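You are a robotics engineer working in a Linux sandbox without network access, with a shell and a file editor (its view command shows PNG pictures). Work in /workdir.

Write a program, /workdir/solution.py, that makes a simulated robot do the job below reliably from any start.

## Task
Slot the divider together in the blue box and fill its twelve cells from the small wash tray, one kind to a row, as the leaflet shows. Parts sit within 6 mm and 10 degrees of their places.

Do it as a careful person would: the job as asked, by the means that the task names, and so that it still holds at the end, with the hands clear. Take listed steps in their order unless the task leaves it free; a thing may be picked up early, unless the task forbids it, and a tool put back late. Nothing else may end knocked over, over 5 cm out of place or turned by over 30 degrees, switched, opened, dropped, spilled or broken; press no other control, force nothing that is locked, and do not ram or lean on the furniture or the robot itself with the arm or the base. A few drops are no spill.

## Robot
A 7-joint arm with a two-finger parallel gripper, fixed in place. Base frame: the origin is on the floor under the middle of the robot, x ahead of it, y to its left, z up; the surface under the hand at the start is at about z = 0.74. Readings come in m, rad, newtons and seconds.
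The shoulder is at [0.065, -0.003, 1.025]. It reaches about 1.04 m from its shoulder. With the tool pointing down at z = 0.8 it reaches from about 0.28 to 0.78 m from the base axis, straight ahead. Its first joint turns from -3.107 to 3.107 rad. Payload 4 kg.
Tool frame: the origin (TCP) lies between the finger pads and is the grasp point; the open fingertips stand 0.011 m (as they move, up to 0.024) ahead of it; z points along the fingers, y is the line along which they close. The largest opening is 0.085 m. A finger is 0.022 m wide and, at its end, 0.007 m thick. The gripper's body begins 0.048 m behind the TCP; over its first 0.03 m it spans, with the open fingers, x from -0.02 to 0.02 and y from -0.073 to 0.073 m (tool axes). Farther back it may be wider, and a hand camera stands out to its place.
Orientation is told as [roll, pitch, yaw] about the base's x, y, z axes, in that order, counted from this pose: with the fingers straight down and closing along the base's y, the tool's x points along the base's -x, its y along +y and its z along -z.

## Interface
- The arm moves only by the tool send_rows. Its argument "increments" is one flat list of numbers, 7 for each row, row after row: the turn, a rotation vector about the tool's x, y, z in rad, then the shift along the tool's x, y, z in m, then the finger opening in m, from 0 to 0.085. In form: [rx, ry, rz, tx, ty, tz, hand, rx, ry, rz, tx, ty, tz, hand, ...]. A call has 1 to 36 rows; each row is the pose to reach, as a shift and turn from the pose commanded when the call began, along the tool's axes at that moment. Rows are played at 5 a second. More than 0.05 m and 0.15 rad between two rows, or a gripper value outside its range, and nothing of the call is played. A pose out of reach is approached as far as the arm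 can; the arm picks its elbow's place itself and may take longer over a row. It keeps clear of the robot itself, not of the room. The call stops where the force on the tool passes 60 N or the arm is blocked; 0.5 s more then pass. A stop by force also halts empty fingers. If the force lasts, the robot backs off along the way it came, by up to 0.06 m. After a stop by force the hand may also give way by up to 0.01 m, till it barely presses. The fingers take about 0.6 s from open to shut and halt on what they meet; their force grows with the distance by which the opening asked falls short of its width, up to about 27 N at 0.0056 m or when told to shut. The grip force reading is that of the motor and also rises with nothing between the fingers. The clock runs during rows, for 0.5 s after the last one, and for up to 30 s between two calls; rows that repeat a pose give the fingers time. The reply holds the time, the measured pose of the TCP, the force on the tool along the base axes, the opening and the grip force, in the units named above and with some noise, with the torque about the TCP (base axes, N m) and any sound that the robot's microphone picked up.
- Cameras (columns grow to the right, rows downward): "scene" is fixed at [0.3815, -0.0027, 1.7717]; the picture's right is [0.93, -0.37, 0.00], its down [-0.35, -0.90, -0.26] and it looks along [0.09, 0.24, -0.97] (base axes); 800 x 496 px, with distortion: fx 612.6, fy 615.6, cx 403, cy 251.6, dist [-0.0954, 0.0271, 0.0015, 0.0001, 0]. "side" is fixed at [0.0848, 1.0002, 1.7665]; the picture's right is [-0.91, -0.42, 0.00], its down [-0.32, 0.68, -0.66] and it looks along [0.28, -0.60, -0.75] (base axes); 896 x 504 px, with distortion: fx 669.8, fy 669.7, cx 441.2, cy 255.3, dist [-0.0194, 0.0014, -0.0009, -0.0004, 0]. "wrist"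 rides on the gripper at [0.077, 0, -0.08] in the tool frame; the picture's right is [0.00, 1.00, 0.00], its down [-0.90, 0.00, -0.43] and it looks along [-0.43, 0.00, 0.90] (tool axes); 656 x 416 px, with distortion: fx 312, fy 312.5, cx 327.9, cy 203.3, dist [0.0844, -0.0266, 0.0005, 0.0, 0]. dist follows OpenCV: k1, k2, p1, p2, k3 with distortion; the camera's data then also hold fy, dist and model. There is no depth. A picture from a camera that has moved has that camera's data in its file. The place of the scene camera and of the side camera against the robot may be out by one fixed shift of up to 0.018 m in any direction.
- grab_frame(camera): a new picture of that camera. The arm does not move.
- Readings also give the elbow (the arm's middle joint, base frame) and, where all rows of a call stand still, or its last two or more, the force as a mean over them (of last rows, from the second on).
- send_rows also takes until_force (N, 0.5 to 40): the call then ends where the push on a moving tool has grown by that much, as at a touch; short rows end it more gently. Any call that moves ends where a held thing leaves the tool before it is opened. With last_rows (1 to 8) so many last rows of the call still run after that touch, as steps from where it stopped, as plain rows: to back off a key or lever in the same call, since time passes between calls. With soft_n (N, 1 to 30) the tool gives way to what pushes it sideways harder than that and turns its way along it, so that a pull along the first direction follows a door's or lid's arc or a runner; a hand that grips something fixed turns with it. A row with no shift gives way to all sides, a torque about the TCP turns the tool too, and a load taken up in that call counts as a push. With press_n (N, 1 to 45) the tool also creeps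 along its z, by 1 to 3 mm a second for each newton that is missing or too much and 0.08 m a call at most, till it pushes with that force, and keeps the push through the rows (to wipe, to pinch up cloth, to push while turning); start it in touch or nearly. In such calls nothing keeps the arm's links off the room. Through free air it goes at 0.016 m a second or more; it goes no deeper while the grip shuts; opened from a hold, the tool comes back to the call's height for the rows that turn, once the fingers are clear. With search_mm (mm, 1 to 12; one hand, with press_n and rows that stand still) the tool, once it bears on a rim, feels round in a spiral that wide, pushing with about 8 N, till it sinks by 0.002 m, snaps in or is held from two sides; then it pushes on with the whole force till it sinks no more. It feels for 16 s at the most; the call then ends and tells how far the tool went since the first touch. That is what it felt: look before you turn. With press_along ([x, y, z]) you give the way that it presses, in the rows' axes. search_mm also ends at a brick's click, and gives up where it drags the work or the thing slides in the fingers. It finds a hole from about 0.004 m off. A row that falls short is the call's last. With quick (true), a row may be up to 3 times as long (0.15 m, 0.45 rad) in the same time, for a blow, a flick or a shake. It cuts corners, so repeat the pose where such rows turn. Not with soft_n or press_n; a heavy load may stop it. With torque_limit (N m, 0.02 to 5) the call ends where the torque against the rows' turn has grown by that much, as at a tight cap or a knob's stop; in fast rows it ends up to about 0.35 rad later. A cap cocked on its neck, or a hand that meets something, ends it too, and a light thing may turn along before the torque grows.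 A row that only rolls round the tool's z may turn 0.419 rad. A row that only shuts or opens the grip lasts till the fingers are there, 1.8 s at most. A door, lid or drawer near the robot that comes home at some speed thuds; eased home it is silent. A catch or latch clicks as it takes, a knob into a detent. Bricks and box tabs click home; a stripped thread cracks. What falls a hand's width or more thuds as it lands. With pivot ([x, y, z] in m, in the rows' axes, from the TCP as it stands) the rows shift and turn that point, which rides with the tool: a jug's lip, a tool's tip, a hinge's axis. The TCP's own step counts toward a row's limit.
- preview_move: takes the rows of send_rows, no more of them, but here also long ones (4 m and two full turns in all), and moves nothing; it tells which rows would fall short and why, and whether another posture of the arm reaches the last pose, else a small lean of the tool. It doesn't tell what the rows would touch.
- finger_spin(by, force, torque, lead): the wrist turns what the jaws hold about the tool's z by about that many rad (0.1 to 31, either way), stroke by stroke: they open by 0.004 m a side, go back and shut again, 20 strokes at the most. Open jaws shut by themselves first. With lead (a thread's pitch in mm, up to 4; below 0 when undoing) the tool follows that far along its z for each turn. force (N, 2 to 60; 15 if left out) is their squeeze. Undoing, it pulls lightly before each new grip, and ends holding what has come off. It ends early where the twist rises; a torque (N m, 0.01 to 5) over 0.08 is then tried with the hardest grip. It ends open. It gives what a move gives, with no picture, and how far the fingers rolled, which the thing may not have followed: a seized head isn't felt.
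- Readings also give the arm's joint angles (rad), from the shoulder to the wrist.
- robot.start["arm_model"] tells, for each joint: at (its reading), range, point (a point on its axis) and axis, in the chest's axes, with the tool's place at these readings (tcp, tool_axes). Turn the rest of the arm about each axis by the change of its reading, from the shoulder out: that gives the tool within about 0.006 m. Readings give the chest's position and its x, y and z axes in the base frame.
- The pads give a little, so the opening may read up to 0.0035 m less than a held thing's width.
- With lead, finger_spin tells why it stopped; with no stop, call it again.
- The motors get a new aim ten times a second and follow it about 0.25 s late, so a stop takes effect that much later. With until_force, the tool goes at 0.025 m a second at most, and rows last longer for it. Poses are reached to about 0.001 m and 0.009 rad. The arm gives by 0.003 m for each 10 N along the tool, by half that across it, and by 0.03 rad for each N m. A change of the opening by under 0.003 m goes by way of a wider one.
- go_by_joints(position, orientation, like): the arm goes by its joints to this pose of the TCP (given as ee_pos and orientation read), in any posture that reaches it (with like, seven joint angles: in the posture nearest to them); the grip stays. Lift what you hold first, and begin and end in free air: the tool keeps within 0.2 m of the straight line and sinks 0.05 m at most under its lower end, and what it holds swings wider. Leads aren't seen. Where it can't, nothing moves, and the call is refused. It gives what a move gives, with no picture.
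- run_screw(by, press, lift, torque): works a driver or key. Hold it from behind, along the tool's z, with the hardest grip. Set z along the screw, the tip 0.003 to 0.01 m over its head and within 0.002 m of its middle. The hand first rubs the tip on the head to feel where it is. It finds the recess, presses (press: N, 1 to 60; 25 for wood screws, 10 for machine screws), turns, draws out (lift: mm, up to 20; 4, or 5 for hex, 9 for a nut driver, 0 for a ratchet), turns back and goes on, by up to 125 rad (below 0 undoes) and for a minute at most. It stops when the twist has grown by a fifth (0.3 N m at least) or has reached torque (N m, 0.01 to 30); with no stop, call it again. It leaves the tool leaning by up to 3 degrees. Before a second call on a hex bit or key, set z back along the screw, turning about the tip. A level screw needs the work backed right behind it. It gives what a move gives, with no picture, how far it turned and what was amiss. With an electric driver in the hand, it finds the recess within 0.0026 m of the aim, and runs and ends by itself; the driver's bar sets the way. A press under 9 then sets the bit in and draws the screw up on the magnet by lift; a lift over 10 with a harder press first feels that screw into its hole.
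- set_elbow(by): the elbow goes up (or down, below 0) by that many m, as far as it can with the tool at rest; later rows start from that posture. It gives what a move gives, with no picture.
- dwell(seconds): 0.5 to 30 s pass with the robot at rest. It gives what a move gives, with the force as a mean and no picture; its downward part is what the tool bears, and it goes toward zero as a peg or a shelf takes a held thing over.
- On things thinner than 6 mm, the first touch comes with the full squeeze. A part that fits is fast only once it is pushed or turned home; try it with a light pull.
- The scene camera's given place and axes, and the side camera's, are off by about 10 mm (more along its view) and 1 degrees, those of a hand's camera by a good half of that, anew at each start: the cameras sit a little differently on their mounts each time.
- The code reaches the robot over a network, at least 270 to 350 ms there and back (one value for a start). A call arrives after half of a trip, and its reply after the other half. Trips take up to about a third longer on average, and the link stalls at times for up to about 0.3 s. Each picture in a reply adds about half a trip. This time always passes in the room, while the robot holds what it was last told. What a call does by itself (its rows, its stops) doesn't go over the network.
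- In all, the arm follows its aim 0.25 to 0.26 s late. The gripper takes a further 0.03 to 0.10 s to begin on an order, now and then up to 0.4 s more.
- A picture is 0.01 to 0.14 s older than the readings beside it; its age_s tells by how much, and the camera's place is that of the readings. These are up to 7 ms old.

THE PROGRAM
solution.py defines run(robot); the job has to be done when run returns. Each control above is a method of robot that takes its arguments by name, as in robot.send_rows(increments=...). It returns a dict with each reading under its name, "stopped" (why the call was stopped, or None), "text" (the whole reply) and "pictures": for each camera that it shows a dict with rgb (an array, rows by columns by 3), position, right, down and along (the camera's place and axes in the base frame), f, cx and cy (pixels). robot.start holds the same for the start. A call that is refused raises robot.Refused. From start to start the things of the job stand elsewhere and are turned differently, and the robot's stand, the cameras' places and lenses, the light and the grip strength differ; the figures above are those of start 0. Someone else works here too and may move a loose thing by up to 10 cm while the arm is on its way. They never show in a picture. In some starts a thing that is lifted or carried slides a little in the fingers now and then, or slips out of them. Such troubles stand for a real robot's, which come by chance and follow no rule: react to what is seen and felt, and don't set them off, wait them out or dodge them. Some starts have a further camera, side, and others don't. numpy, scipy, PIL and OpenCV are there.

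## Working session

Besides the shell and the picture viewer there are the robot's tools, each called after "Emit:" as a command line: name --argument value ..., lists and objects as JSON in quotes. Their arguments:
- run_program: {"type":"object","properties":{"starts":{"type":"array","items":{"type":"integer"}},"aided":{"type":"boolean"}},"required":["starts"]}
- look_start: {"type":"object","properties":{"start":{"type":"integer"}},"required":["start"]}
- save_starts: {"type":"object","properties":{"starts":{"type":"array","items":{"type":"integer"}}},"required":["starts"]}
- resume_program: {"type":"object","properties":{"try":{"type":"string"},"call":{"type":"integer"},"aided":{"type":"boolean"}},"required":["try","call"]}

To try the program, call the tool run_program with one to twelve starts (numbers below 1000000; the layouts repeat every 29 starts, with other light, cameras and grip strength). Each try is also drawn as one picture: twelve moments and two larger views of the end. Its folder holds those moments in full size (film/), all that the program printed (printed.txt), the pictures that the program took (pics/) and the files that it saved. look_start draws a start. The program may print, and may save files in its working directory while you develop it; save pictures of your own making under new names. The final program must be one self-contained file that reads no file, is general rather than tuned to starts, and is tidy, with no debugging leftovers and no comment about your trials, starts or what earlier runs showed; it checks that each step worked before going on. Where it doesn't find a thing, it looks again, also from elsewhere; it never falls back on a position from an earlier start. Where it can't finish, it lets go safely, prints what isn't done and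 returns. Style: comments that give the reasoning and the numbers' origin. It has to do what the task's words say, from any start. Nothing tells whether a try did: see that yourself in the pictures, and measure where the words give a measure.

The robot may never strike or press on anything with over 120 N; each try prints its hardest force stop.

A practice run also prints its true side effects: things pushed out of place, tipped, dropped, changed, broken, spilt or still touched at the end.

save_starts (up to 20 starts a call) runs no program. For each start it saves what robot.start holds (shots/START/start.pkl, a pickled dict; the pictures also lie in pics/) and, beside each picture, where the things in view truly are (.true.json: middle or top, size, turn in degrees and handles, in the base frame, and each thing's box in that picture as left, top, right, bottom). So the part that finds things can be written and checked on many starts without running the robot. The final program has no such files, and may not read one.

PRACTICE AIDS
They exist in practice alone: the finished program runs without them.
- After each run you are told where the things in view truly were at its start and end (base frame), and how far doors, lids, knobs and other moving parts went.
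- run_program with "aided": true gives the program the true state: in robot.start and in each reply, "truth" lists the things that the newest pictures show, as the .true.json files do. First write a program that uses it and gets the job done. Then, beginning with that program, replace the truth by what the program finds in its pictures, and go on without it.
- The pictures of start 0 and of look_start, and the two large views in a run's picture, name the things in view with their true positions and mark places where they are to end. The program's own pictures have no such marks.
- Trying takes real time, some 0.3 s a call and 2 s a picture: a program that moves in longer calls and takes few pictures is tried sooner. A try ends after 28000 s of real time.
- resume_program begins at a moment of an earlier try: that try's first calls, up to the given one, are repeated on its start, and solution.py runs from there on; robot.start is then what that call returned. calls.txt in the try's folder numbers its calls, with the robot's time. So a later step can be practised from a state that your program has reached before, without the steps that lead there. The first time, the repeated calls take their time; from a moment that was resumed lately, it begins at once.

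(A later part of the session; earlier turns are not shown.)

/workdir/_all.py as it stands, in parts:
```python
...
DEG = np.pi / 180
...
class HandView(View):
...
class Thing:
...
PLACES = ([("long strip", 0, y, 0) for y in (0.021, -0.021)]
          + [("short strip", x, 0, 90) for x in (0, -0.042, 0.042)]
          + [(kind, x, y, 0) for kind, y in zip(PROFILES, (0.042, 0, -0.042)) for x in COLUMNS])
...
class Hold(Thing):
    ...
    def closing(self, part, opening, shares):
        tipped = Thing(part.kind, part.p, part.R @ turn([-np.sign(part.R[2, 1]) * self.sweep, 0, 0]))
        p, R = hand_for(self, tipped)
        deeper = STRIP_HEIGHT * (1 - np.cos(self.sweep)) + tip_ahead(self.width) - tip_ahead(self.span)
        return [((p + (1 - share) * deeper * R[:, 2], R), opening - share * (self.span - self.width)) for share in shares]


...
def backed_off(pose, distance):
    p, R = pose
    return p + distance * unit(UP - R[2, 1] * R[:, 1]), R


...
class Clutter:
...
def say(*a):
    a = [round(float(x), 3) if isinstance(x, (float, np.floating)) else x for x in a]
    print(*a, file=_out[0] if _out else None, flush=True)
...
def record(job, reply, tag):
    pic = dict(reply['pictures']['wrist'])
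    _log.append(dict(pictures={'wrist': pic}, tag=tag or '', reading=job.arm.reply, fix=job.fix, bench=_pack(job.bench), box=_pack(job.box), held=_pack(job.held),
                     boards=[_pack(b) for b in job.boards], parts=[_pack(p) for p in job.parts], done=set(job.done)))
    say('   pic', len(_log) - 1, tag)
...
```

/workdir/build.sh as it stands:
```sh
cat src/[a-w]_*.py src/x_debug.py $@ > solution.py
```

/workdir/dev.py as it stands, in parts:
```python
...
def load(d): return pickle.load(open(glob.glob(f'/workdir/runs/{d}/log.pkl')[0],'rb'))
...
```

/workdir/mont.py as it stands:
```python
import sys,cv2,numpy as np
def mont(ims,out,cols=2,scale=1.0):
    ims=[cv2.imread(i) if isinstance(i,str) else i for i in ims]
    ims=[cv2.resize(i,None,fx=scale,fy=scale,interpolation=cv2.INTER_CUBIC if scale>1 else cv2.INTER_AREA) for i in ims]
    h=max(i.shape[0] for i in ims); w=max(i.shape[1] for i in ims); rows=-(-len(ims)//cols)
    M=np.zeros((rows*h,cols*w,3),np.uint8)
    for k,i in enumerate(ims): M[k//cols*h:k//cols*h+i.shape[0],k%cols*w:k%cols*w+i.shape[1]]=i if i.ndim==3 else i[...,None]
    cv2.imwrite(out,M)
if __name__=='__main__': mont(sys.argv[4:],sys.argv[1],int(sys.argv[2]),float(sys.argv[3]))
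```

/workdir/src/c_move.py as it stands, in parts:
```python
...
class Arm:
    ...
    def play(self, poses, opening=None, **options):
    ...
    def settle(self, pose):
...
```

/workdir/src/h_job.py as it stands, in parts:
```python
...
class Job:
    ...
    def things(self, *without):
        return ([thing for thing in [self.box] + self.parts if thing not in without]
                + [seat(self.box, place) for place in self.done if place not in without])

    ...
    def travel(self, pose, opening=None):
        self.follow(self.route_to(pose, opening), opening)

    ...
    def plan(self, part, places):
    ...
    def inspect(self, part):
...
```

```bash
cd /workdir && cat src/f_find.py; cat dev.py sumup.py sh_.sh t34.py
```

```text
CELL = 0.002
MAP_LENGTH = 1.3
BOARD_LEAN = 28 * DEG


def plan_grid(bench, height=0.0, step=CELL):
    x, y = np.meshgrid(np.arange(-MAP_LENGTH, 0, step), np.arange(0, 0.55, step))
    return bench.at(np.dstack([x, y, np.full(x.shape, height)]))


def sightings(views, points, mask, boards=()):
    values = []
    for view in views:
        pixels = view.project(points)
        seen = sample(view.clear, pixels) > 0.99
        for board in boards:
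            eye, local = board.local(view.p), board.local(points)
            behind = local[..., 1] * eye[1] < 0
            through = eye + (local - eye) * (eye[1] / np.where(behind, eye[1] - local[..., 1], 1))[..., None]
            seen &= ~(behind & (abs(through[..., 0]) < BOARD_HALF + 0.005) & (through[..., 2] < BOARD_HEIGHT))
        values.append(np.ma.array(sample(getattr(view, mask), pixels), mask=~seen))
    return np.ma.stack(values)


def respond(plan, pattern, angles):
    turned = (ndimage.rotate(pattern, -angle / DEG, reshape=False, order=1) for angle in angles)
    return np.array([cv2.filter2D(plan.astype(np.float32), -1, t, borderType=cv2.BORDER_CONSTANT) for t in turned])


def find_boards(bench, views):
    grid = plan_grid(bench, step=0.005)
    white, bare = (sightings(views, grid, mask).mean(0).filled(0) for mask in ("white", "bench"))
    pattern = np.zeros((121, 121), np.float32)
    pattern[54:66, 12:109] = -1
    pattern[60:66, 18:103] = 1
    angles = np.arange(-30, 31, 3) * DEG
    scores = respond(white - bare, pattern / abs(pattern).sum(), angles)
    scores[:, :55] = 0
    boards = []
    while scores.max() > 0.4:
        k, row, col = np.unravel_index(scores.argmax(), scores.shape)
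        board = Thing("board", grid[row, col], about_z(bench.yaw + angles[k]) @ turn([-BOARD_LEAN, 0, 0]))
        boards.append(refine(board, views, freedom(0.01, 0, 0.05), (16, 8, 4)))
        scores[:, :, max(col - 80, 0):col + 80] = 0
    return boards


def silhouette(view, things, margin=0):
    mask = np.zeros((view.height, view.width), np.uint8)
    for thing in things:
        for corners, _ in SHAPES[thing.kind]:
            fill_hull(mask, view.project(thing.at(corners)), 1)
    return cv2.dilate(mask, np.ones((2 * margin + 1,) * 2)).astype(np.float32)


def explain(views, things):
    for view in views:
        view.open = view.clear * (1 - silhouette(view, things, 1) * view.part)
        view.news = view.open * view.part


def overlap(thing, views):
    total = area = 0.0
    for view in views:
        pieces = sorted(SHAPES[thing.kind], key=lambda s: -np.linalg.norm(thing.at(s[0].mean(0)) - view.p))
        hulls = [view.project(thing.at(corners)) for corners, _ in pieces]
        low, high = (np.clip(f(np.vstack(hulls), 0) + k, 0, [view.width, view.height]).astype(int)
                     for f, k in ((np.min, -1), (np.max, 2)))
        if (high - low).min() < 2:
            continue
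        window = np.s_[low[1]:high[1], low[0]:high[0]]
        label = np.zeros((high - low)[::-1], np.uint8)
        for k, hull in enumerate(hulls):
            fill_hull(label, hull - low, k + 1)
        weight = view.open[window] * (1000 * np.linalg.norm(thing.p - view.p) / view.focal[0]) ** 2
        for k, (_, colour) in enumerate(pieces):
            vote = view.part[window] + getattr(view, colour)[window] - (0.6 if thing.kind in STRIP_HALF else 1.1)
            total += np.sum((weight * vote)[label == k + 1])
        area += np.sum(weight[label > 0])
    return total, total / max(area, 500)


def climb(thing, views, steps):
    best = overlap(thing, views)[0]
    for scale in (1, 1, 0.5, 0.25):
        for step in np.vstack([steps, -steps]) * scale:
            for _ in range(8):
                trial = thing.moved(np.r_[thing.R @ step[:3], thing.R @ step[3:]])
                score = overlap(trial, views)[0]
                if score <= best:
                    break
                thing, best = trial, score
    return thing


def hex_contrast(part, view, spins):
    corners = np.array([prism(HEX_RADIUS, 0.014, 0.024, 6) @ about_z(-spin) for spin in spins])
    along = corners[:, [1, 2, 3, 4, 5, 0, 7, 8, 9, 10, 11, 6]] - corners
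    points = np.hstack([corners + share * along for share in np.linspace(0.1, 0.9, 6)])
    along = np.tile(along, (1, 6, 1))
    sight = part.local(view.p) - points
    seen = (np.sum(np.cross(along, UP) * sight, 2) > 0) | (sight[..., 2] * (points[..., 2] - 0.019) > 0)
    others = view.screens + [solid for solid in part.solids() if solid.half[0] < HEX_RADIUS]
    pixels = view.project(part.at(points))
    seen &= sample(view.clear, pixels) > 0.99
    if seen.sum(1).min() < 4:
        return np.zeros(len(spins))
    seen[seen] = ~screened(view, part.at(points[seen]), others)
    across = 0.7 * unit(view.project(part.at(points + 0.05 * along)) - pixels)[..., ::-1] * [1, -1]
    image = cv2.GaussianBlur(view.rgb.astype(np.float32), (0, 0), 0.6)
    scores = []
    for shift in itertools.product(np.arange(-2, 2.1, 0.5), repeat=2):
        step = np.linalg.norm(sample(image, pixels + shift + across) - sample(image, pixels + shift - across), axis=2)
        scores.append(np.sum(np.sqrt(step) * seen, 1) / np.maximum(seen.sum(1), 4))
    return np.max(scores, 0) * seen.mean()


def turn_to_hex(part, views, span=30):
    spins = np.linspace(-span, span, 31) * DEG
    scores = ndimage.gaussian_filter1d(sum(hex_contrast(part, view, spins) for view in views), 0.8)
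    return Thing(part.kind, part.p, part.R @ about_z(spins[np.argmax(scores - 1e-6 * abs(spins))]))


def sharpen(part, views, free, reaches=(6, 3)):
    part = refine(part, views, free, reaches)
    if part.kind in STRIP_HALF:
        return part
    return turn_to_hex(refine(turn_to_hex(part, views), views, free, (3,)), views, 10)


def facing(views, point):
    return [v for v in views if sample(v.clear, v.project(point)[None])[0] > 0.99]


def standing_guesses(bench, views, boards, box):
    grid = plan_grid(bench)
    seen = np.ma.concatenate([sightings(views, grid + z * UP, "part", boards) for z in (0.038, 0.046)])
    plan = seen.mean(0).filled(0) * (abs(box.local(grid)[..., :2]) > BOX_HALF).any(2)
    for board in boards:
        local = board.local(grid + 0.042 * UP)
        plan[(abs(local[..., 0]) < BOARD_HALF) & (local[..., 1] > -0.01)] = 0

    line = np.zeros((61, 61))
    line[[26, 30, 34], 2:-2] = np.c_[[-0.5, 1, -0.5]] / 57
    angles = np.arange(0, 180, 1.5) * DEG
    scores = respond(plan, line, angles)
    best, which = scores.max(0), scores.argmax(0)
    strips = []
    while best.max() > 0.3:
        peak = np.unravel_index(best.argmax(), best.shape)
        foot, R = grid[peak] + 0.012 * UP, about_z(bench.yaw + angles[which[peak]])
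        strips.append([Thing(kind, foot, R) for kind in STRIP_HALF])
        off = abs((grid - foot) @ R)
        best[(off < [0.11, 0.02, 1]).all(2)] = 0
        plan[(off < [0.11, 0.004, 1]).all(2)] *= 0.5

    best = ndimage.gaussian_filter(plan, 4) - 0.5 * ndimage.gaussian_filter(plan, 8)
    peaks = (best > 0.28) & (best == ndimage.maximum_filter(best, 15))
    feet = grid[peaks][np.argsort(-best[peaks])]
    return [[Thing(kind, foot, np.eye(3)) for kind in PROFILES] for foot in feet] + strips


def fit_standing(guesses, views):
    if guesses[0].kind in STRIP_HALF:
        steps = np.diag([0.008, 0.002, 0, 0, 0, 0])[:2]
        fits = [refine(climb(guess, views, steps), views, freedom(0.003, 0, 0.2), (5, 3)) for guess in guesses]
        return max(fits, key=lambda fit: agreement(fit, views) + 0.06 * (fit.kind == "long strip"))
    steps = np.diag([0.008, 0.008, 0, 0, 0, 0])[:2]
    part = max((climb(guess, views, steps) for guess in guesses), key=lambda fit: overlap(fit, views)[0])
    part = sharpen(part, views, freedom(0.003, 0.002, 0.1), (4, 3))
    for level in (BENCH_Z, BENCH_Z + 0.006):
        if abs(part.p[2] - level) < 0.003:
            part.p[2] = level
    return part


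def any_way_up(kinds, middle):
    guesses = []
    for kind in kinds:
        leans = (0, 45, 90) if kind in STRIP_HALF else (10, 55, 97, 135, 170)
        for lean, yaw in itertools.product(leans, range(0, 360, 20)):
            R = about_z(yaw * DEG) @ turn([lean * DEG, 0, 0])
            guesses.append(Thing(kind, middle - 0.022 * R[:, 2], R))
    return guesses


def unexplained_spots(bench, views, boards):
    grid = np.concatenate([plan_grid(bench, z, 0.005)[:, :, None] for z in np.arange(0.003, 0.08, 0.011)], 2)
    part, news = (sightings(views, grid, mask, boards) for mask in ("part", "news"))
    evidence = part.mean(0).filled(0) ** 4 * np.sqrt(news.mean(0).filled(0)) * (part.count(0) >= 2)
    for board in boards:
        local = board.local(grid)
        evidence[(abs(local[..., 0]) < BOARD_HALF) & (local[..., 1] > -0.012)] = 0
    best = ndimage.gaussian_filter(evidence, (2, 2, 0.5), mode="nearest")
    for _ in range(6):
        if best.max() < 0.1:
            return
        middle = grid[np.unravel_index(best.argmax(), best.shape)]
        yield middle
        best[np.linalg.norm((grid - middle)[..., :2], axis=3) < 0.035] = 0


def notch_contrast(strip, views):
    long = strip.kind == "long strip"
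    notches = np.array([[x, 0, z + 0.021 * long] for x in ((-0.042, 0, 0.042) if long else (-0.021, 0.021))
                        for z in np.arange(0.003, 0.015, 0.002)])
    total = 0.0
    for view in views:
        pixels = view.project(strip.at(notches + np.array([-0.007, 0, 0.007])[:, None, None] * [1, 0, 0]))
        left, notch, right = sample(view.rgb, pixels).astype(float)
        unlike = np.minimum(np.linalg.norm(notch - left, axis=1), np.linalg.norm(notch - right, axis=1))
        total += np.sum(unlike * sample(view.clear, pixels).min(0))
    return total


def by_notches(strip, views):
    flipped = Thing(strip.kind, strip.at(STRIP_HEIGHT * UP), strip.R @ np.diag([1, -1, -1]))
    return max(strip, flipped, key=lambda either: notch_contrast(either, views))


def at_rest(part):
    if part.lean < 3 * DEG:
        part = Thing(part.kind, part.middle - 0.022 * UP, about_z(part.yaw))
    if part.kind in STRIP_HALF and part.corners()[:, 2].max() < BENCH_Z + 0.007:
        x, y = unit(part.R[:, 0] * [1, 1, 0]), np.sign(part.R[2, 1]) * UP
        return Thing(part.kind, [*part.p[:2], BENCH_Z + STRIP_THICK / 2], np.c_[x, y, np.cross(x, y)])
    return Thing(part.kind, part.p + max(BENCH_Z - part.corners()[:, 2].min(), 0) * UP, part.R)


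def fit_fallen(guesses, views):
    fits = []
    for kind in {guess.kind for guess in guesses}:
        steps = np.diag([0.016, 0.006, 0.006, 0.3, 0.12, 0.12] if kind in STRIP_HALF else [0.006] * 3 + [0.25, 0.25, 0])
        ranked = sorted((g for g in guesses if g.kind == kind), key=lambda g: -overlap(g, views)[0])
        fits += [climb(guess, views, steps[steps.any(1)]) for guess in ranked[:4]]
    fits.sort(key=lambda fit: -overlap(fit, views)[0])
    fits = [sharpen(fit, views, freedom(0.003, 0.003, 0.1, 0.1), (6, 4, 3)) for fit in fits[:4]]
    return max(fits, key=lambda fit: agreement(fit, views) * max(overlap(fit, views)[0], 1))


def find_parts(bench, views, boards, box, known, vacant):
    explain(views, known)
    parts = []

    def missing():
        return list(collections.Counter(goal.kind for goal in vacant) - collections.Counter(part.kind for part in parts))

    def take(guesses, fit, least):
        near = facing(views, guesses[0].at([0, 0, 0.025]))
        if near:
            part = fit(guesses, near)
            part.dbg = (agreement(part, near), overlap(part, near)[1])  #DBG
            if fit is fit_fallen or .35 < part.dbg[0] < .6: say('      try', fit.__name__, part.kind, part.p, part.lean / DEG, np.array(part.dbg))  #DBG
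            new = all(np.linalg.norm(part.middle - other.middle) > 0.012 for other in known + parts)
            if new and agreement(part, near) > least and overlap(part, near)[1] > 0.15:
                parts.append(part)
                explain(views, known + parts)

    for guesses in standing_guesses(bench, views, boards, box):
        take(guesses, fit_standing, 0.56)
    for goal in vacant:
        kinds = [kind for kind in missing() if kind == goal.kind or {kind, goal.kind} <= set(PROFILES)]
        if kinds and overlap(goal, views)[1] > 0.15:
            take([Thing(kind, goal.p, goal.R) for kind in kinds], fit_fallen, 0.5)
    for middle in unexplained_spots(bench, views, boards) if missing() else ():
        if missing():
            take(any_way_up(missing(), middle), fit_fallen, 0.4)
    return parts
import glob,pickle,sys,time,json
from mont import mont
_src=''.join(open(f).read() for f in sorted(glob.glob('/workdir/src/[a-w]_*.py'))+['/workdir/src/x_debug.py'])
open('/workdir/_all.py','w').write(_src)
exec(compile(_src,'/workdir/_all.py','exec'))
np.set_printoptions(precision=2,suppress=True,linewidth=200)
def load(d): return pickle.load(open(glob.glob(f'/workdir/runs/{d}/log.pkl')[0],'rb'))
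def view_of(r,fix=None): return HandView(list(r['pictures'].values())[0],r.get('fix',np.zeros(6)) if fix is None else fix,r['reading']['gripper_width'])
def views(D,tag,fix=None): return [view_of(r,fix) for r in D['log'] if r['tag'].startswith(tag)]
def canvas(v,s=1): return cv2.resize(v.rgb[...,::-1],None,fx=s,fy=s,interpolation=cv2.INTER_CUBIC)
def dots(im,px,s=1,c=(0,0,255),r=0):
    for x,y in (np.reshape(px,(-1,2))+.5)*s-.5: cv2.circle(im,(int(round(x)),int(round(y))),r,c,-1)
    return im
NAMES={'blue divider box':'box','long divider strip':'long strip','short divider strip':'short strip','brass hose tail':'hose tail','red capped nipple':'red nipple','green collared coupling':'green coupling'}
def from_truth(t): return Thing(NAMES[t['name']],[*t['centre'][:2],t['foot_top_z'][0]],about_z(t['yaw']*DEG))
def crop(v,things,s=3,half=60,centre=None,label=''):
    im=canvas(v,s)
    for t in things:
        for _,px,_,_ in outline(v,t): dots(im,px,s,(255,0,255),1 if s>2 else 0)
    if half:
        c=(v.project(things[0].at([0,0,.028]) if centre is None else centre)*s).astype(int)
        im=cv2.getRectSubPix(im,(int(2*half*s),)*2,(float(c[0]),float(c[1])))
    cv2.putText(im,label,(3,14),0,.45,(0,0,255),1); return im
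def scene(d):
    S=pickle.load(open('/workdir/store.pkl','rb'))[d]; D=load(d)
    return D,views(D,'survey',S['fix']),Thing('bench',*S['bench']),[Thing('board',*b) for b in S['boards']],Thing('box',*S['box'])
def versus(p,T):
    c=p.at([0,0,.019 if 'strip' in p.kind else PROFILES[p.kind][-1][2]/2]); t=min(T,key=lambda t:np.linalg.norm(t['centre']-c))
    if np.linalg.norm(t['centre']-c)>.025: return None,f'{p.kind:15s} unlisted at {c.round(3)} lean {p.lean/DEG:.0f}'
    e=(c-t['centre'])*1e3; dy=wrap(p.yaw-t['yaw']*DEG,np.pi if 'strip' in p.kind else np.pi/3)/DEG
    return np.r_[e,dy,NAMES[t['name']]!=p.kind],f"{p.kind:15s} {'' if NAMES[t['name']]==p.kind else 'WRONG'} {e} yaw {dy:.1f} lean {p.lean/DEG:.0f}/{t['tilt']}"
class FakeArm: pass
def job_at(D,k):
    r=D['log'][k]; j=Job.__new__(Job); T=lambda t: t and Thing(*t)
    j.bench,j.box,j.held,j.boards,j.parts,j.done,j.fix=T(r['bench']),T(r['box']),T(r['held']),[T(b) for b in r['boards']],[T(p) for p in r['parts']],set(r['done']),r['fix']
    j.arm=Arm.__new__(Arm); j.arm.note(r['reading']); j.arm.aim=(j.arm.p,j.arm.R); j.clutter=None
    S=[i for i in range(k+1) if D['log'][i]['tag'] in('survey','box')][-13:]
    j.V=[view_of(D['log'][i],j.fix) for i in S]
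    if j.parts or j.done: j.clutter=Clutter(j.bench,j.V,j.things())
    return j
import sys,glob,re,numpy as np
for d in sorted(sum((glob.glob(f'/workdir/runs/{a}*') for a in sys.argv[1:]),[]),key=lambda d:(d.split('_')[0],int(d.split('start')[1].split('_')[0]))):
    L=open(d+'/out.txt').read().splitlines(); cur=''; notes=[]
    for l in L:
        if l.startswith('=='): cur=l.split()[1]
        if 'BLOCKED' in l: notes.append('B:'+cur)
        if 'DRAG' in l or 'DROP' in l or 'RESULT' in l: notes.append(l.strip())
        if 'no look' in l: notes.append('nolook')
        if 'via (' in l: notes.append('via:'+cur)
        if l.strip().startswith('hold'):
            m=re.findall(r'T\[([^\]]*)\] (\S+) tilt (\d+)',l)
            if len(m)==2:
                e=[np.array(x[0].split(),float) for x in m]
                if max(abs(e[0]).max(),abs(e[1]).max())>2.3 or 3<int(m[0][2])<60: notes.append(f'H:{cur}{e[0]}{e[1]}t{m[0][2]}')
        if l.startswith(('TROUBLE','CRASH','FINAL','NOT DONE')): notes.append(l)
        if l.startswith('SURVEY'): notes.append(re.sub(r"[a-z]+ [a-z]+': |'",lambda m:m.group(0)[0].strip("'"),l).replace('SURVEY done','S').replace(' parts',''))
    print(d.split('/')[-1],' | '.join(notes).replace('TROUBLE ','!').replace(' strip','').replace(' from the fingers','').replace('g4, ','').replace('r4, ','').replace('h4, ',''))
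# usage: sh_.sh run pattern before after [nth]
n=$(grep -n "$2" runs/$1/out.txt | sed -n "${5:-1}p" | cut -d: -f1)
sed -n "$((n-$3)),$((n+$4))p" runs/$1/out.txt | sed -E "s/ t [0-9.]+ err (\[[^]]*\]) \[[^]]*\]/ \1/; s/\{'until_force': ([0-9.]+)\}/u\1/; s/ +/ /g; s/: the force on the tool.*//" | cut -c1-130
from dev import *
D=load(sys.argv[1])
ims=[]
for k in map(int,sys.argv[4:]):
    r=D['log'][k]; v=view_of(r); ims.append(crop(v,[Thing(*p) for p in r['parts']],1,0,label=str(k)))
mont(ims,'/tmp/m.png',int(sys.argv[2]),float(sys.argv[3]))
```

```bash
cd /workdir && python sumup.py 016 | cut -c1-1200; sh sh_.sh 016_start16 "fingers missed" 22 2 1; ls runs/016_start16 runs/016_start16/film
```

```text
016_start9 !the box was moved | S 0 {l2, s3} [] | DROP short box | !a short slipped | S 2 {s3} [] | DROP short lift | !a short slipped | S 3 {s2} [(short, 89), (short, 5)] | DRAG [-38.96  22.52   0.  ] | DRAG [25.   -0.01  0.  ] | DRAG [-43.46  11.66   0.  ] | DRAG [-24.15   6.48   0.  ] | via:short | via:short | via:short | !the fingers missed a short | S 4 {s1} [(short, 92)] | H:short[-0.4 -1.   3.4][-0.3  2.   3.4]t1 | RESULT 5
016_start16 S 0 {l2, s3} [] | DROP long box | !a long slipped | S 1 {s3, l1} [(long, 14)] | H:long[-0.2 -0.5  2.4][-0.1 -0.4  2.4]t0 | DROP short lift | !a short slipped | S 4 {s1} [(short, 89)] | via:short | !the fingers missed a short | S 4 {s1} [(short, 90)] | !the fingers missed a short | S 4 {s1} [(short, 92)] | via:short | !the fingers missed a short | S 4 {s1} [(short, 91)] | via:short | !the fingers missed a short | RESULT 4
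016_start18 S 0 {l2, s3} [] | DROP long lift | !a long slipped | S 1 {s3, l1} [] | DROP short box | !a short slipped | S 2 {s3} [(short, 88)] | !the fingers met something beside a short | !the arm fell short of a pose | !the arm fell short of a pose | !the arm fell short of a pose | RESULT 2
 play 4 [ 0.44 -0.28 -0.93] z 0.846 F [ 0.2 -0.2 0.7] w 0.038 
 play 5 u4.0 [-0.46 -0.38 -0.43] z 0.827 F [-0.1 0.4 0. ] w 0.038 
 play 14 u3 [ 0.94 -0.88 8.97] z 0.809 F [-0.1 0.8 0.1] w 0.038 stopped in row 11
 play 4 [ 0.1 -0.1 0. ] z 0.809 F [-0.5 -0.1 0.6] w 0.046 
 play 5 u12 [-0.4 0.4 0.3] z 0.829 F [ 0.5 -0.4 -0.7] w 0.046 
 play 3 [-0.5 0.2 -0.8] z 0.848 F [-0.1 -0.4 0. ] w 0.046 
== short strip [0.54 0.44 0.79] 90
 play 16 [-0.99 -0.13 -0.32] z 0.879 F [-0.5 0.4 -0.9] w 0.046 
 pic 66 inspect
 play 15 [-0.58 0.02 -0.52] z 0.879 F [ 0.5 -0.4 0.2] w 0.046 
 pic 67 inspect
 play 15 [-0.63 0.44 -0.42] z 0.879 F [ 0.1 0.1 -0.2] w 0.046 
 pic 68 inspect
 inspect [0.54 0.44 0.79] 90.082 0.93 1.284 T[0.6 0. 1.8] -0.4 tilt 90
 plan pitch 10 0.079 via None
 play 20 [-1.16 0.05 -0.16] z 0.844 F [-0.7 -0.3 -0.2] w 0.08 
 play 2 [-1.26 0.15 -0.06] z 0.844 F [ 0.7 -0.3 0.4] w 0.08 
 play 8 u4.0 [ 0.22 0.45 -0.58] z 0.813 F [ 0.2 -0.7 0.1] w 0.08 
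 play 8 [-0.17 0.04 -0.48] z 0.827 F [-0.2 -0.9 -0.5] w 0.022 
 play 4 [ 0.03 -0.66 -0.58] z 0.826 F [-0.7 0.6 -0.7] w 0.0 
 play 4 [-0.07 -0.36 -0.58] z 0.826 F [ 0.4 0.5 -0.1] w 0.08 
 play 9 u12 [ 0.85 -0.76 -1.26] z 0.855 F [-0.2 0.4 -0.6] w 0.08 
TROUBLE the fingers missed a short strip
 play 4 [ 0.55 -0.56 -1.16] z 0.856 F [-0.3 -0.4 0.2] w 0.08 
 play 2 [-0.85 -0.16 -0.76] z 0.872 F [0.6 0.6 0.7] w 0.08 
runs/016_start16:
calls.txt
film
film.png
log.pkl
out.txt
pics
printed.txt
solution.py

runs/016_start16/film:
00_0s.png
01_40s.png
02_79s.png
03_115s.png
04_144s.png
05_216s.png
06_274s.png
07_382s.png
08_485s.png
09_680s.png
10_798s.png
11_913s.png
```

```bash
cd /workdir && sh sh_.sh 016_start9 "fingers missed" 14 1 1; grep -n "plan pitch" runs/016_start9/out.txt | cut -c1-160
```

```text
 pic 113 inspect
 play 15 [-0.27 -1.15 -1.02] z 0.878 F [ 0.1 -0.9 0.2] w 0.045 
 pic 114 inspect
 play 15 [ 1.15 0.3 -0.42] z 0.879 F [-0.1 0.2 0.2] w 0.045 
 pic 115 inspect
 inspect [0.58 0.13 0.79] 90.394 0.938 1.204 T[-0. 0.7 1.6] -0.0 tilt 90
 plan pitch -28 0.068 via None
 play 13 [1.08 0.06 1.44] z 0.846 F [ 1.2 0.8 -0.1] w 0.069 
 play 2 [ 0.98 -0.24 1.24] z 0.846 F [-0.7 0.8 -0.3] w 0.069 
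 play 9 u4.0 [ 0.15 -0.41 -0.31] z 0.814 F [-0.7 0.1 -0.6] w 0.069 
 play 8 [-0.06 0.69 1.33] z 0.828 F [-0.7 -0.1 0.2] w 0.012 
 play 4 [-0.06 0.19 1.23] z 0.828 F [ 0.6 0.4 -0.6] w 0.0 
 play 4 [-0.06 0.19 1.23] z 0.828 F [ 0.6 -0.6 0.2] w 0.069 
 play 9 u12 [ 1.57 -0.43 0.89] z 0.857 F [-0.2 0.4 0.2] w 0.069 
TROUBLE the fingers missed a short strip
 play 4 [ 1.67 -0.53 0.79] z 0.857 F [-0.2 0.6 1.2] w 0.069 
62:   plan pitch 0 0.023 via None
97:   plan pitch 0 0.023 via None
130:   plan pitch 0 0.023 via None
202:   plan pitch 0 0.023 via None
235:   plan pitch 0 0.023 via None
343:   plan pitch 0 0.023 via None
426:   plan pitch -15 0.058 via (array([-0.47,  0.28,  0.05]), 90)
451:   plan pitch 165 0.058 via (array([-0.47,  0.28,  0.05]), 90)
476:   plan pitch 165 0.058 via (array([-0.47,  0.28,  0.05]), 90)
503:   plan pitch -28 0.068 via None
564:   plan pitch -20 0.068 via None
```

```bash
cd /workdir && cat src/x_exp.py; grep -n "grab_frame" runs/016_start16/calls.txt | sed -n 65,70p | cut -c1-150; head -3 runs/016_start16/calls.txt | cut -c1-200; python t34.py 016_start16 3 1 66 67 68 82 83 84
```

```text
def _run(robot):
    job = Job(robot); job.begin(); arm = job.arm; rng = np.random.default_rng(1)
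    global say
    S = say; say = lambda *a: None
    def e(pose): return np.r_[(arm.p - pose[0]) * 1e3, turn_vector(arm.R @ pose[1].T) * 1e3].round(1)
    for k in range(12):
        pose = (np.array([.47, .24, .87]) + rng.uniform(-1, 1, 3) * [.06, .06, 0], tool_axes(3.6 + rng.uniform(-1.3, 1.3)))
        arm.move(between(arm.aim, raised(pose, .08)), 0.0); S('--', k % 3, e(raised(pose, .08)))
        opt = dict(until_force=4) if k % 3 != 2 else {}
        for h in (.045, .045, .045, .037, .029, .02, .01, 0):
            arm.play(between(arm.aim, raised(pose, h), .005), **opt); S(h, e(raised(pose, h)))
            if k % 3 == 1 and h == .045: arm.aim = (arm.p, arm.R)
227:227 440.2 s grab_frame
229:229 444.5 s grab_frame
247:247 485.7 s grab_frame
249:249 489.9 s grab_frame
251:251 494.2 s grab_frame
264:264 523.2 s grab_frame
1 1.5 s send_rows
2 11.3 s go_by_joints
3 12.9 s send_rows
```

View /tmp/m.png

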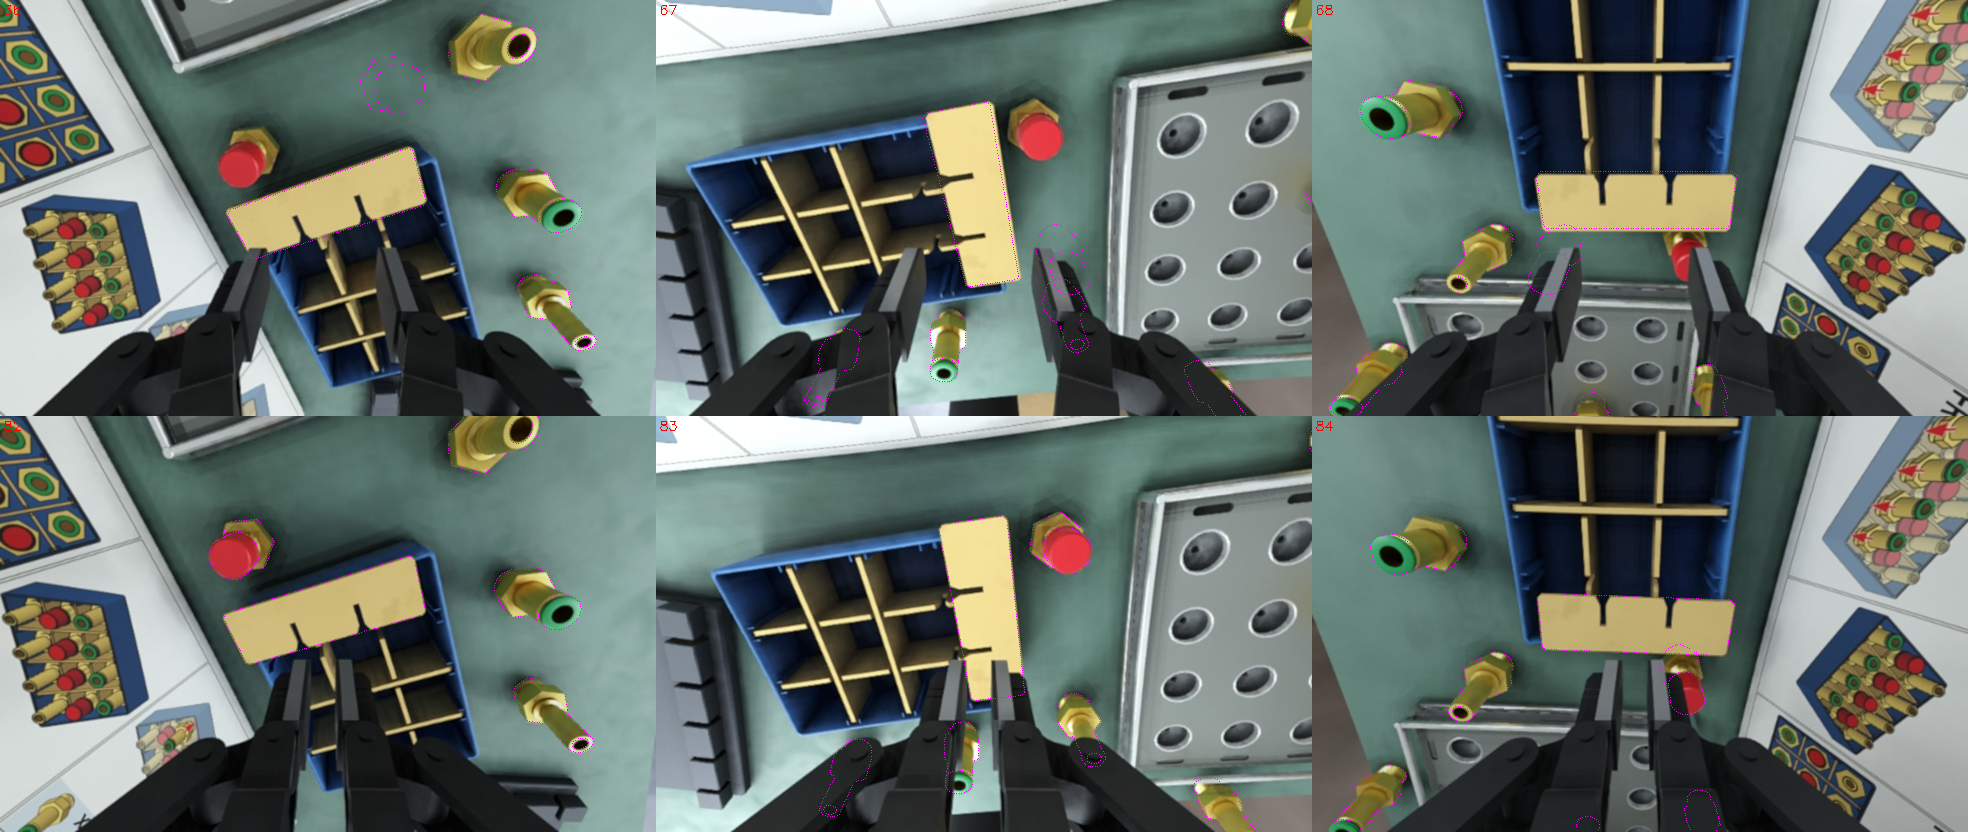

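```bash
cd /workdir && cat > src/x_res.py <<'EOF'

def resumed(robot, run, k):
    import glob
    D = pickle.load(open(glob.glob(f'/workdir/runs/{run}/log.pkl')[0], 'rb')); r = D['log'][k]; T = lambda t: t and Thing(*t)
    j = Job(robot)
    j.bench, j.box, j.boards, j.parts, j.done, j.fix = T(r['bench']), T(r['box']), [T(b) for b in r['boards']], [T(p) for p in r['parts']], set(r['done']), r['fix']
    S = [i for i in range(k + 1) if D['log'][i]['tag'] in ('survey', 'box')][-10:]
    j.clutter = Clutter(j.bench, [HandView(D['log'][i]['pictures']['wrist'], j.fix, D['log'][i]['reading']['gripper_width']) for i in S], j.things())
    return j
def truth_of(job, name):
    return [(np.round(np.array(t['centre']) * 1e3, 1), t['tilt']) for t in job.arm.reply.get('truth', []) if name in t['name'] and t['tilt'] > 3]
EOF
cat > /tmp/e1.py <<'EOF'
def _run(robot):
    job = resumed(robot, '016_start16', 68); arm = job.arm
    part = [p for p in job.parts if p.kind == 'short strip'][0]
    job.inspect(part)
    held, opening, goal = job.plan(part, [p for p in PLACES if p[0] == part.kind and p not in job.done])
    say('sweep', held.sweep / DEG, opening)
    (pose, _), *stages = held.closing(part, opening, np.linspace(0, 1, 9))
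    job.travel(backed_off(pose, .04), opening); arm.settle(pose)
    for p, o in [(pose, opening)] + stages + [(stages[-1][0], o) for o in (.016, .009, 0)]:
        arm.play([p] * 3, o); r = robot.grab_frame(camera='wrist'); arm.reply['truth'] = r['truth']; record(job, r, 'x'); say(truth_of(job, 'short'))
EOF
sh build.sh src/x_res.py /tmp/e1.py
```

```text
(no output)
```

Emit:
resume_program --try "016_start16" --call 251 --aided true

```text
start 16: the program ran to its end; ended at 543 s after 34 calls; force stops 0; side effects: none; picture: runs/017_start16/film.png
truly, at the start (base frame, m): blue divider box middle [0.488, 0.473, 0.763], turned 138.0 degrees; long divider strip middle [0.368, 0.627, 0.771], turned -63.0 degrees; long divider strip middle [0.335, 0.609, 0.771], turned -63.0 degrees; short divider strip middle [0.301, 0.592, 0.771], turned -63.0 degrees; short divider strip middle [0.267, 0.574, 0.771], turned -63.0 degrees; short divider strip middle [0.233, 0.557, 0.771], turned -63.0 degrees; brass hose tail middle [0.819, 0.234, 0.77], turned 73.0 degrees; brass hose tail middle [0.512, 0.307, 0.77], turned -16.0 degrees; brass hose tail middle [0.7, 0.228, 0.776], turned 141.0 degrees; brass hose tail middle [0.347, 0.431, 0.77], turned 112.0 degrees; red capped nipple middle [0.877, 0.306, 0.769], turned -72.0 degrees; red capped nipple middle [0.75, 0.164, 0.769], turned -151.0 degrees; red capped nipple middle [0.549, 0.347, 0.769], turned 53.0 degrees; red capped nipple middle [0.73, 0.101, 0.769], turned -48.0 degrees; green collared coupling middle [0.525, 0.136, 0.768], turned -26.0 degrees; green collared coupling middle [0.662, 0.062, 0.768], turned -96.0 degrees
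truly, at the end (base frame, m): blue divider box middle [0.488, 0.473, 0.763], turned 138.0 degrees; long divider strip middle [0.502, 0.489, 0.765], turned -42.0 degrees; long divider strip middle [0.474, 0.458, 0.765], turned -42.0 degrees; short divider strip middle [0.546, 0.432, 0.787], turned -134.0 degrees; short divider strip middle [0.457, 0.501, 0.765], turned -132.0 degrees; short divider strip middle [0.488, 0.474, 0.765], turned -132.0 degrees; brass hose tail middle [0.819, 0.234, 0.77], turned 73.0 degrees; brass hose tail middle [0.512, 0.307, 0.77], turned -16.0 degrees; brass hose tail middle [0.7, 0.228, 0.776], turned 141.0 degrees; brass hose tail middle [0.347, 0.431, 0.77], turned 112.0 degrees; red capped nipple middle [0.877, 0.306, 0.769], turned -72.0 degrees; red capped nipple middle [0.75, 0.164, 0.769], turned -151.0 degrees; red capped nipple middle [0.608, 0.426, 0.769], turned 64.0 degrees; red capped nipple middle [0.73, 0.101, 0.769], turned -48.0 degrees; green collared coupling middle [0.525, 0.136, 0.768], turned -26.0 degrees; green collared coupling middle [0.662, 0.062, 0.768], turned -96.0 degrees
```

```bash
cd /workdir && grep -v "pic " runs/017_start16/out.txt | sed -E "s/ t [0-9.]+ err (\[[^]]*\]) \[[^]]*\]/ \1/" | cut -c1-120; python t34.py 017_start16 4 .7 3 6 7 8 9 10 11 13
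```

```text
   play 28  [-0.39 -0.53 -0.62] z 0.878 F [ 0.2 -0.6  0.6] w 0.046 
   play 15  [ 0.52 -0.48 -0.02] z 0.879 F [-0.2  1.1 -0.2] w 0.046 
   play 15  [-0.23  0.14 -0.22] z 0.879 F [ 0.1  0.5 -0.3] w 0.046 
   inspect [0.54 0.44 0.79] 89.879 0.949 1.314 T[0.5 0.1 1.9] -0.4 tilt 90
sweep 48.0 0.079
   play 20  [-0.    0.01 -0.38] z 0.844 F [0.3 0.1 0.2] w 0.08 
   play 9 {'until_force': 4.0} [-1.   -0.01 -0.7 ] z 0.813 F [-0.2  0.2  0.2] w 0.08 
   play 1 {'until_force': 4.0} [1.   0.59 0.  ] z 0.814 F [-0.5 -0.3 -0.6] w 0.08 
   play 1 {'until_force': 4.0} [ 0.2  -0.31  0.2 ] z 0.814 F [ 0.5 -0.4 -1. ] w 0.08 
   play 3  [ 0.3  -0.21  0.3 ] z 0.814 F [-0.3 -0.6 -0.4] w 0.08 
[(array([551., 427., 787.]), 90)]
   play 3  [ 0.08 -0.74 -0.23] z 0.816 F [ 0.3 -0.2 -0.1] w 0.073 
[(array([551., 427., 787.]), 90)]
   play 3  [ 0.46 -0.27  0.44] z 0.818 F [-0.6  0.5 -0.5] w 0.066 
[(array([551., 427., 787.]), 90)]
   play 3  [ 0.44 -1.    0.21] z 0.819 F [-0.3 -0.1 -0.2] w 0.059 
[(array([551., 427., 787.]), 90)]
   play 3  [-0.18 -1.03  0.28] z 0.821 F [ 1.1 -0.2 -0.2] w 0.051 
[(array([548., 430., 787.]), 90)]
   play 3  [ 0.5  -0.26 -0.75] z 0.822 F [0.9 0.  0.7] w 0.044 
[(array([546., 432., 787.]), 90)]
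   play 3  [-0.42 -0.2   0.02] z 0.824 F [ 0.7 -0.1 -0.6] w 0.037 
[(array([546., 432., 787.]), 90)]
   play 3  [-0.54 -0.73 -0.21] z 0.825 F [-0.1  0.5 -0.8] w 0.03 
[(array([546., 432., 787.]), 90)]
   play 3  [-0.96 -0.46 -0.04] z 0.827 F [-0.5 -0.1 -0.5] w 0.023 
[(array([546., 432., 787.]), 90)]
   play 3  [-1.06 -0.46 -0.24] z 0.827 F [-0.1  0.6 -0.3] w 0.016 
[(array([546., 432., 787.]), 90)]
   play 3  [-1.06 -0.46 -0.24] z 0.827 F [-0.5  0.  -0.2] w 0.008 
[(array([546., 432., 787.]), 90)]
   play 3  [-1.06 -0.46 -0.24] z 0.827 F [ 0.6 -0.3 -0.4] w 0.0 
[(array([546., 432., 787.]), 90)]
cpu 1.537
```

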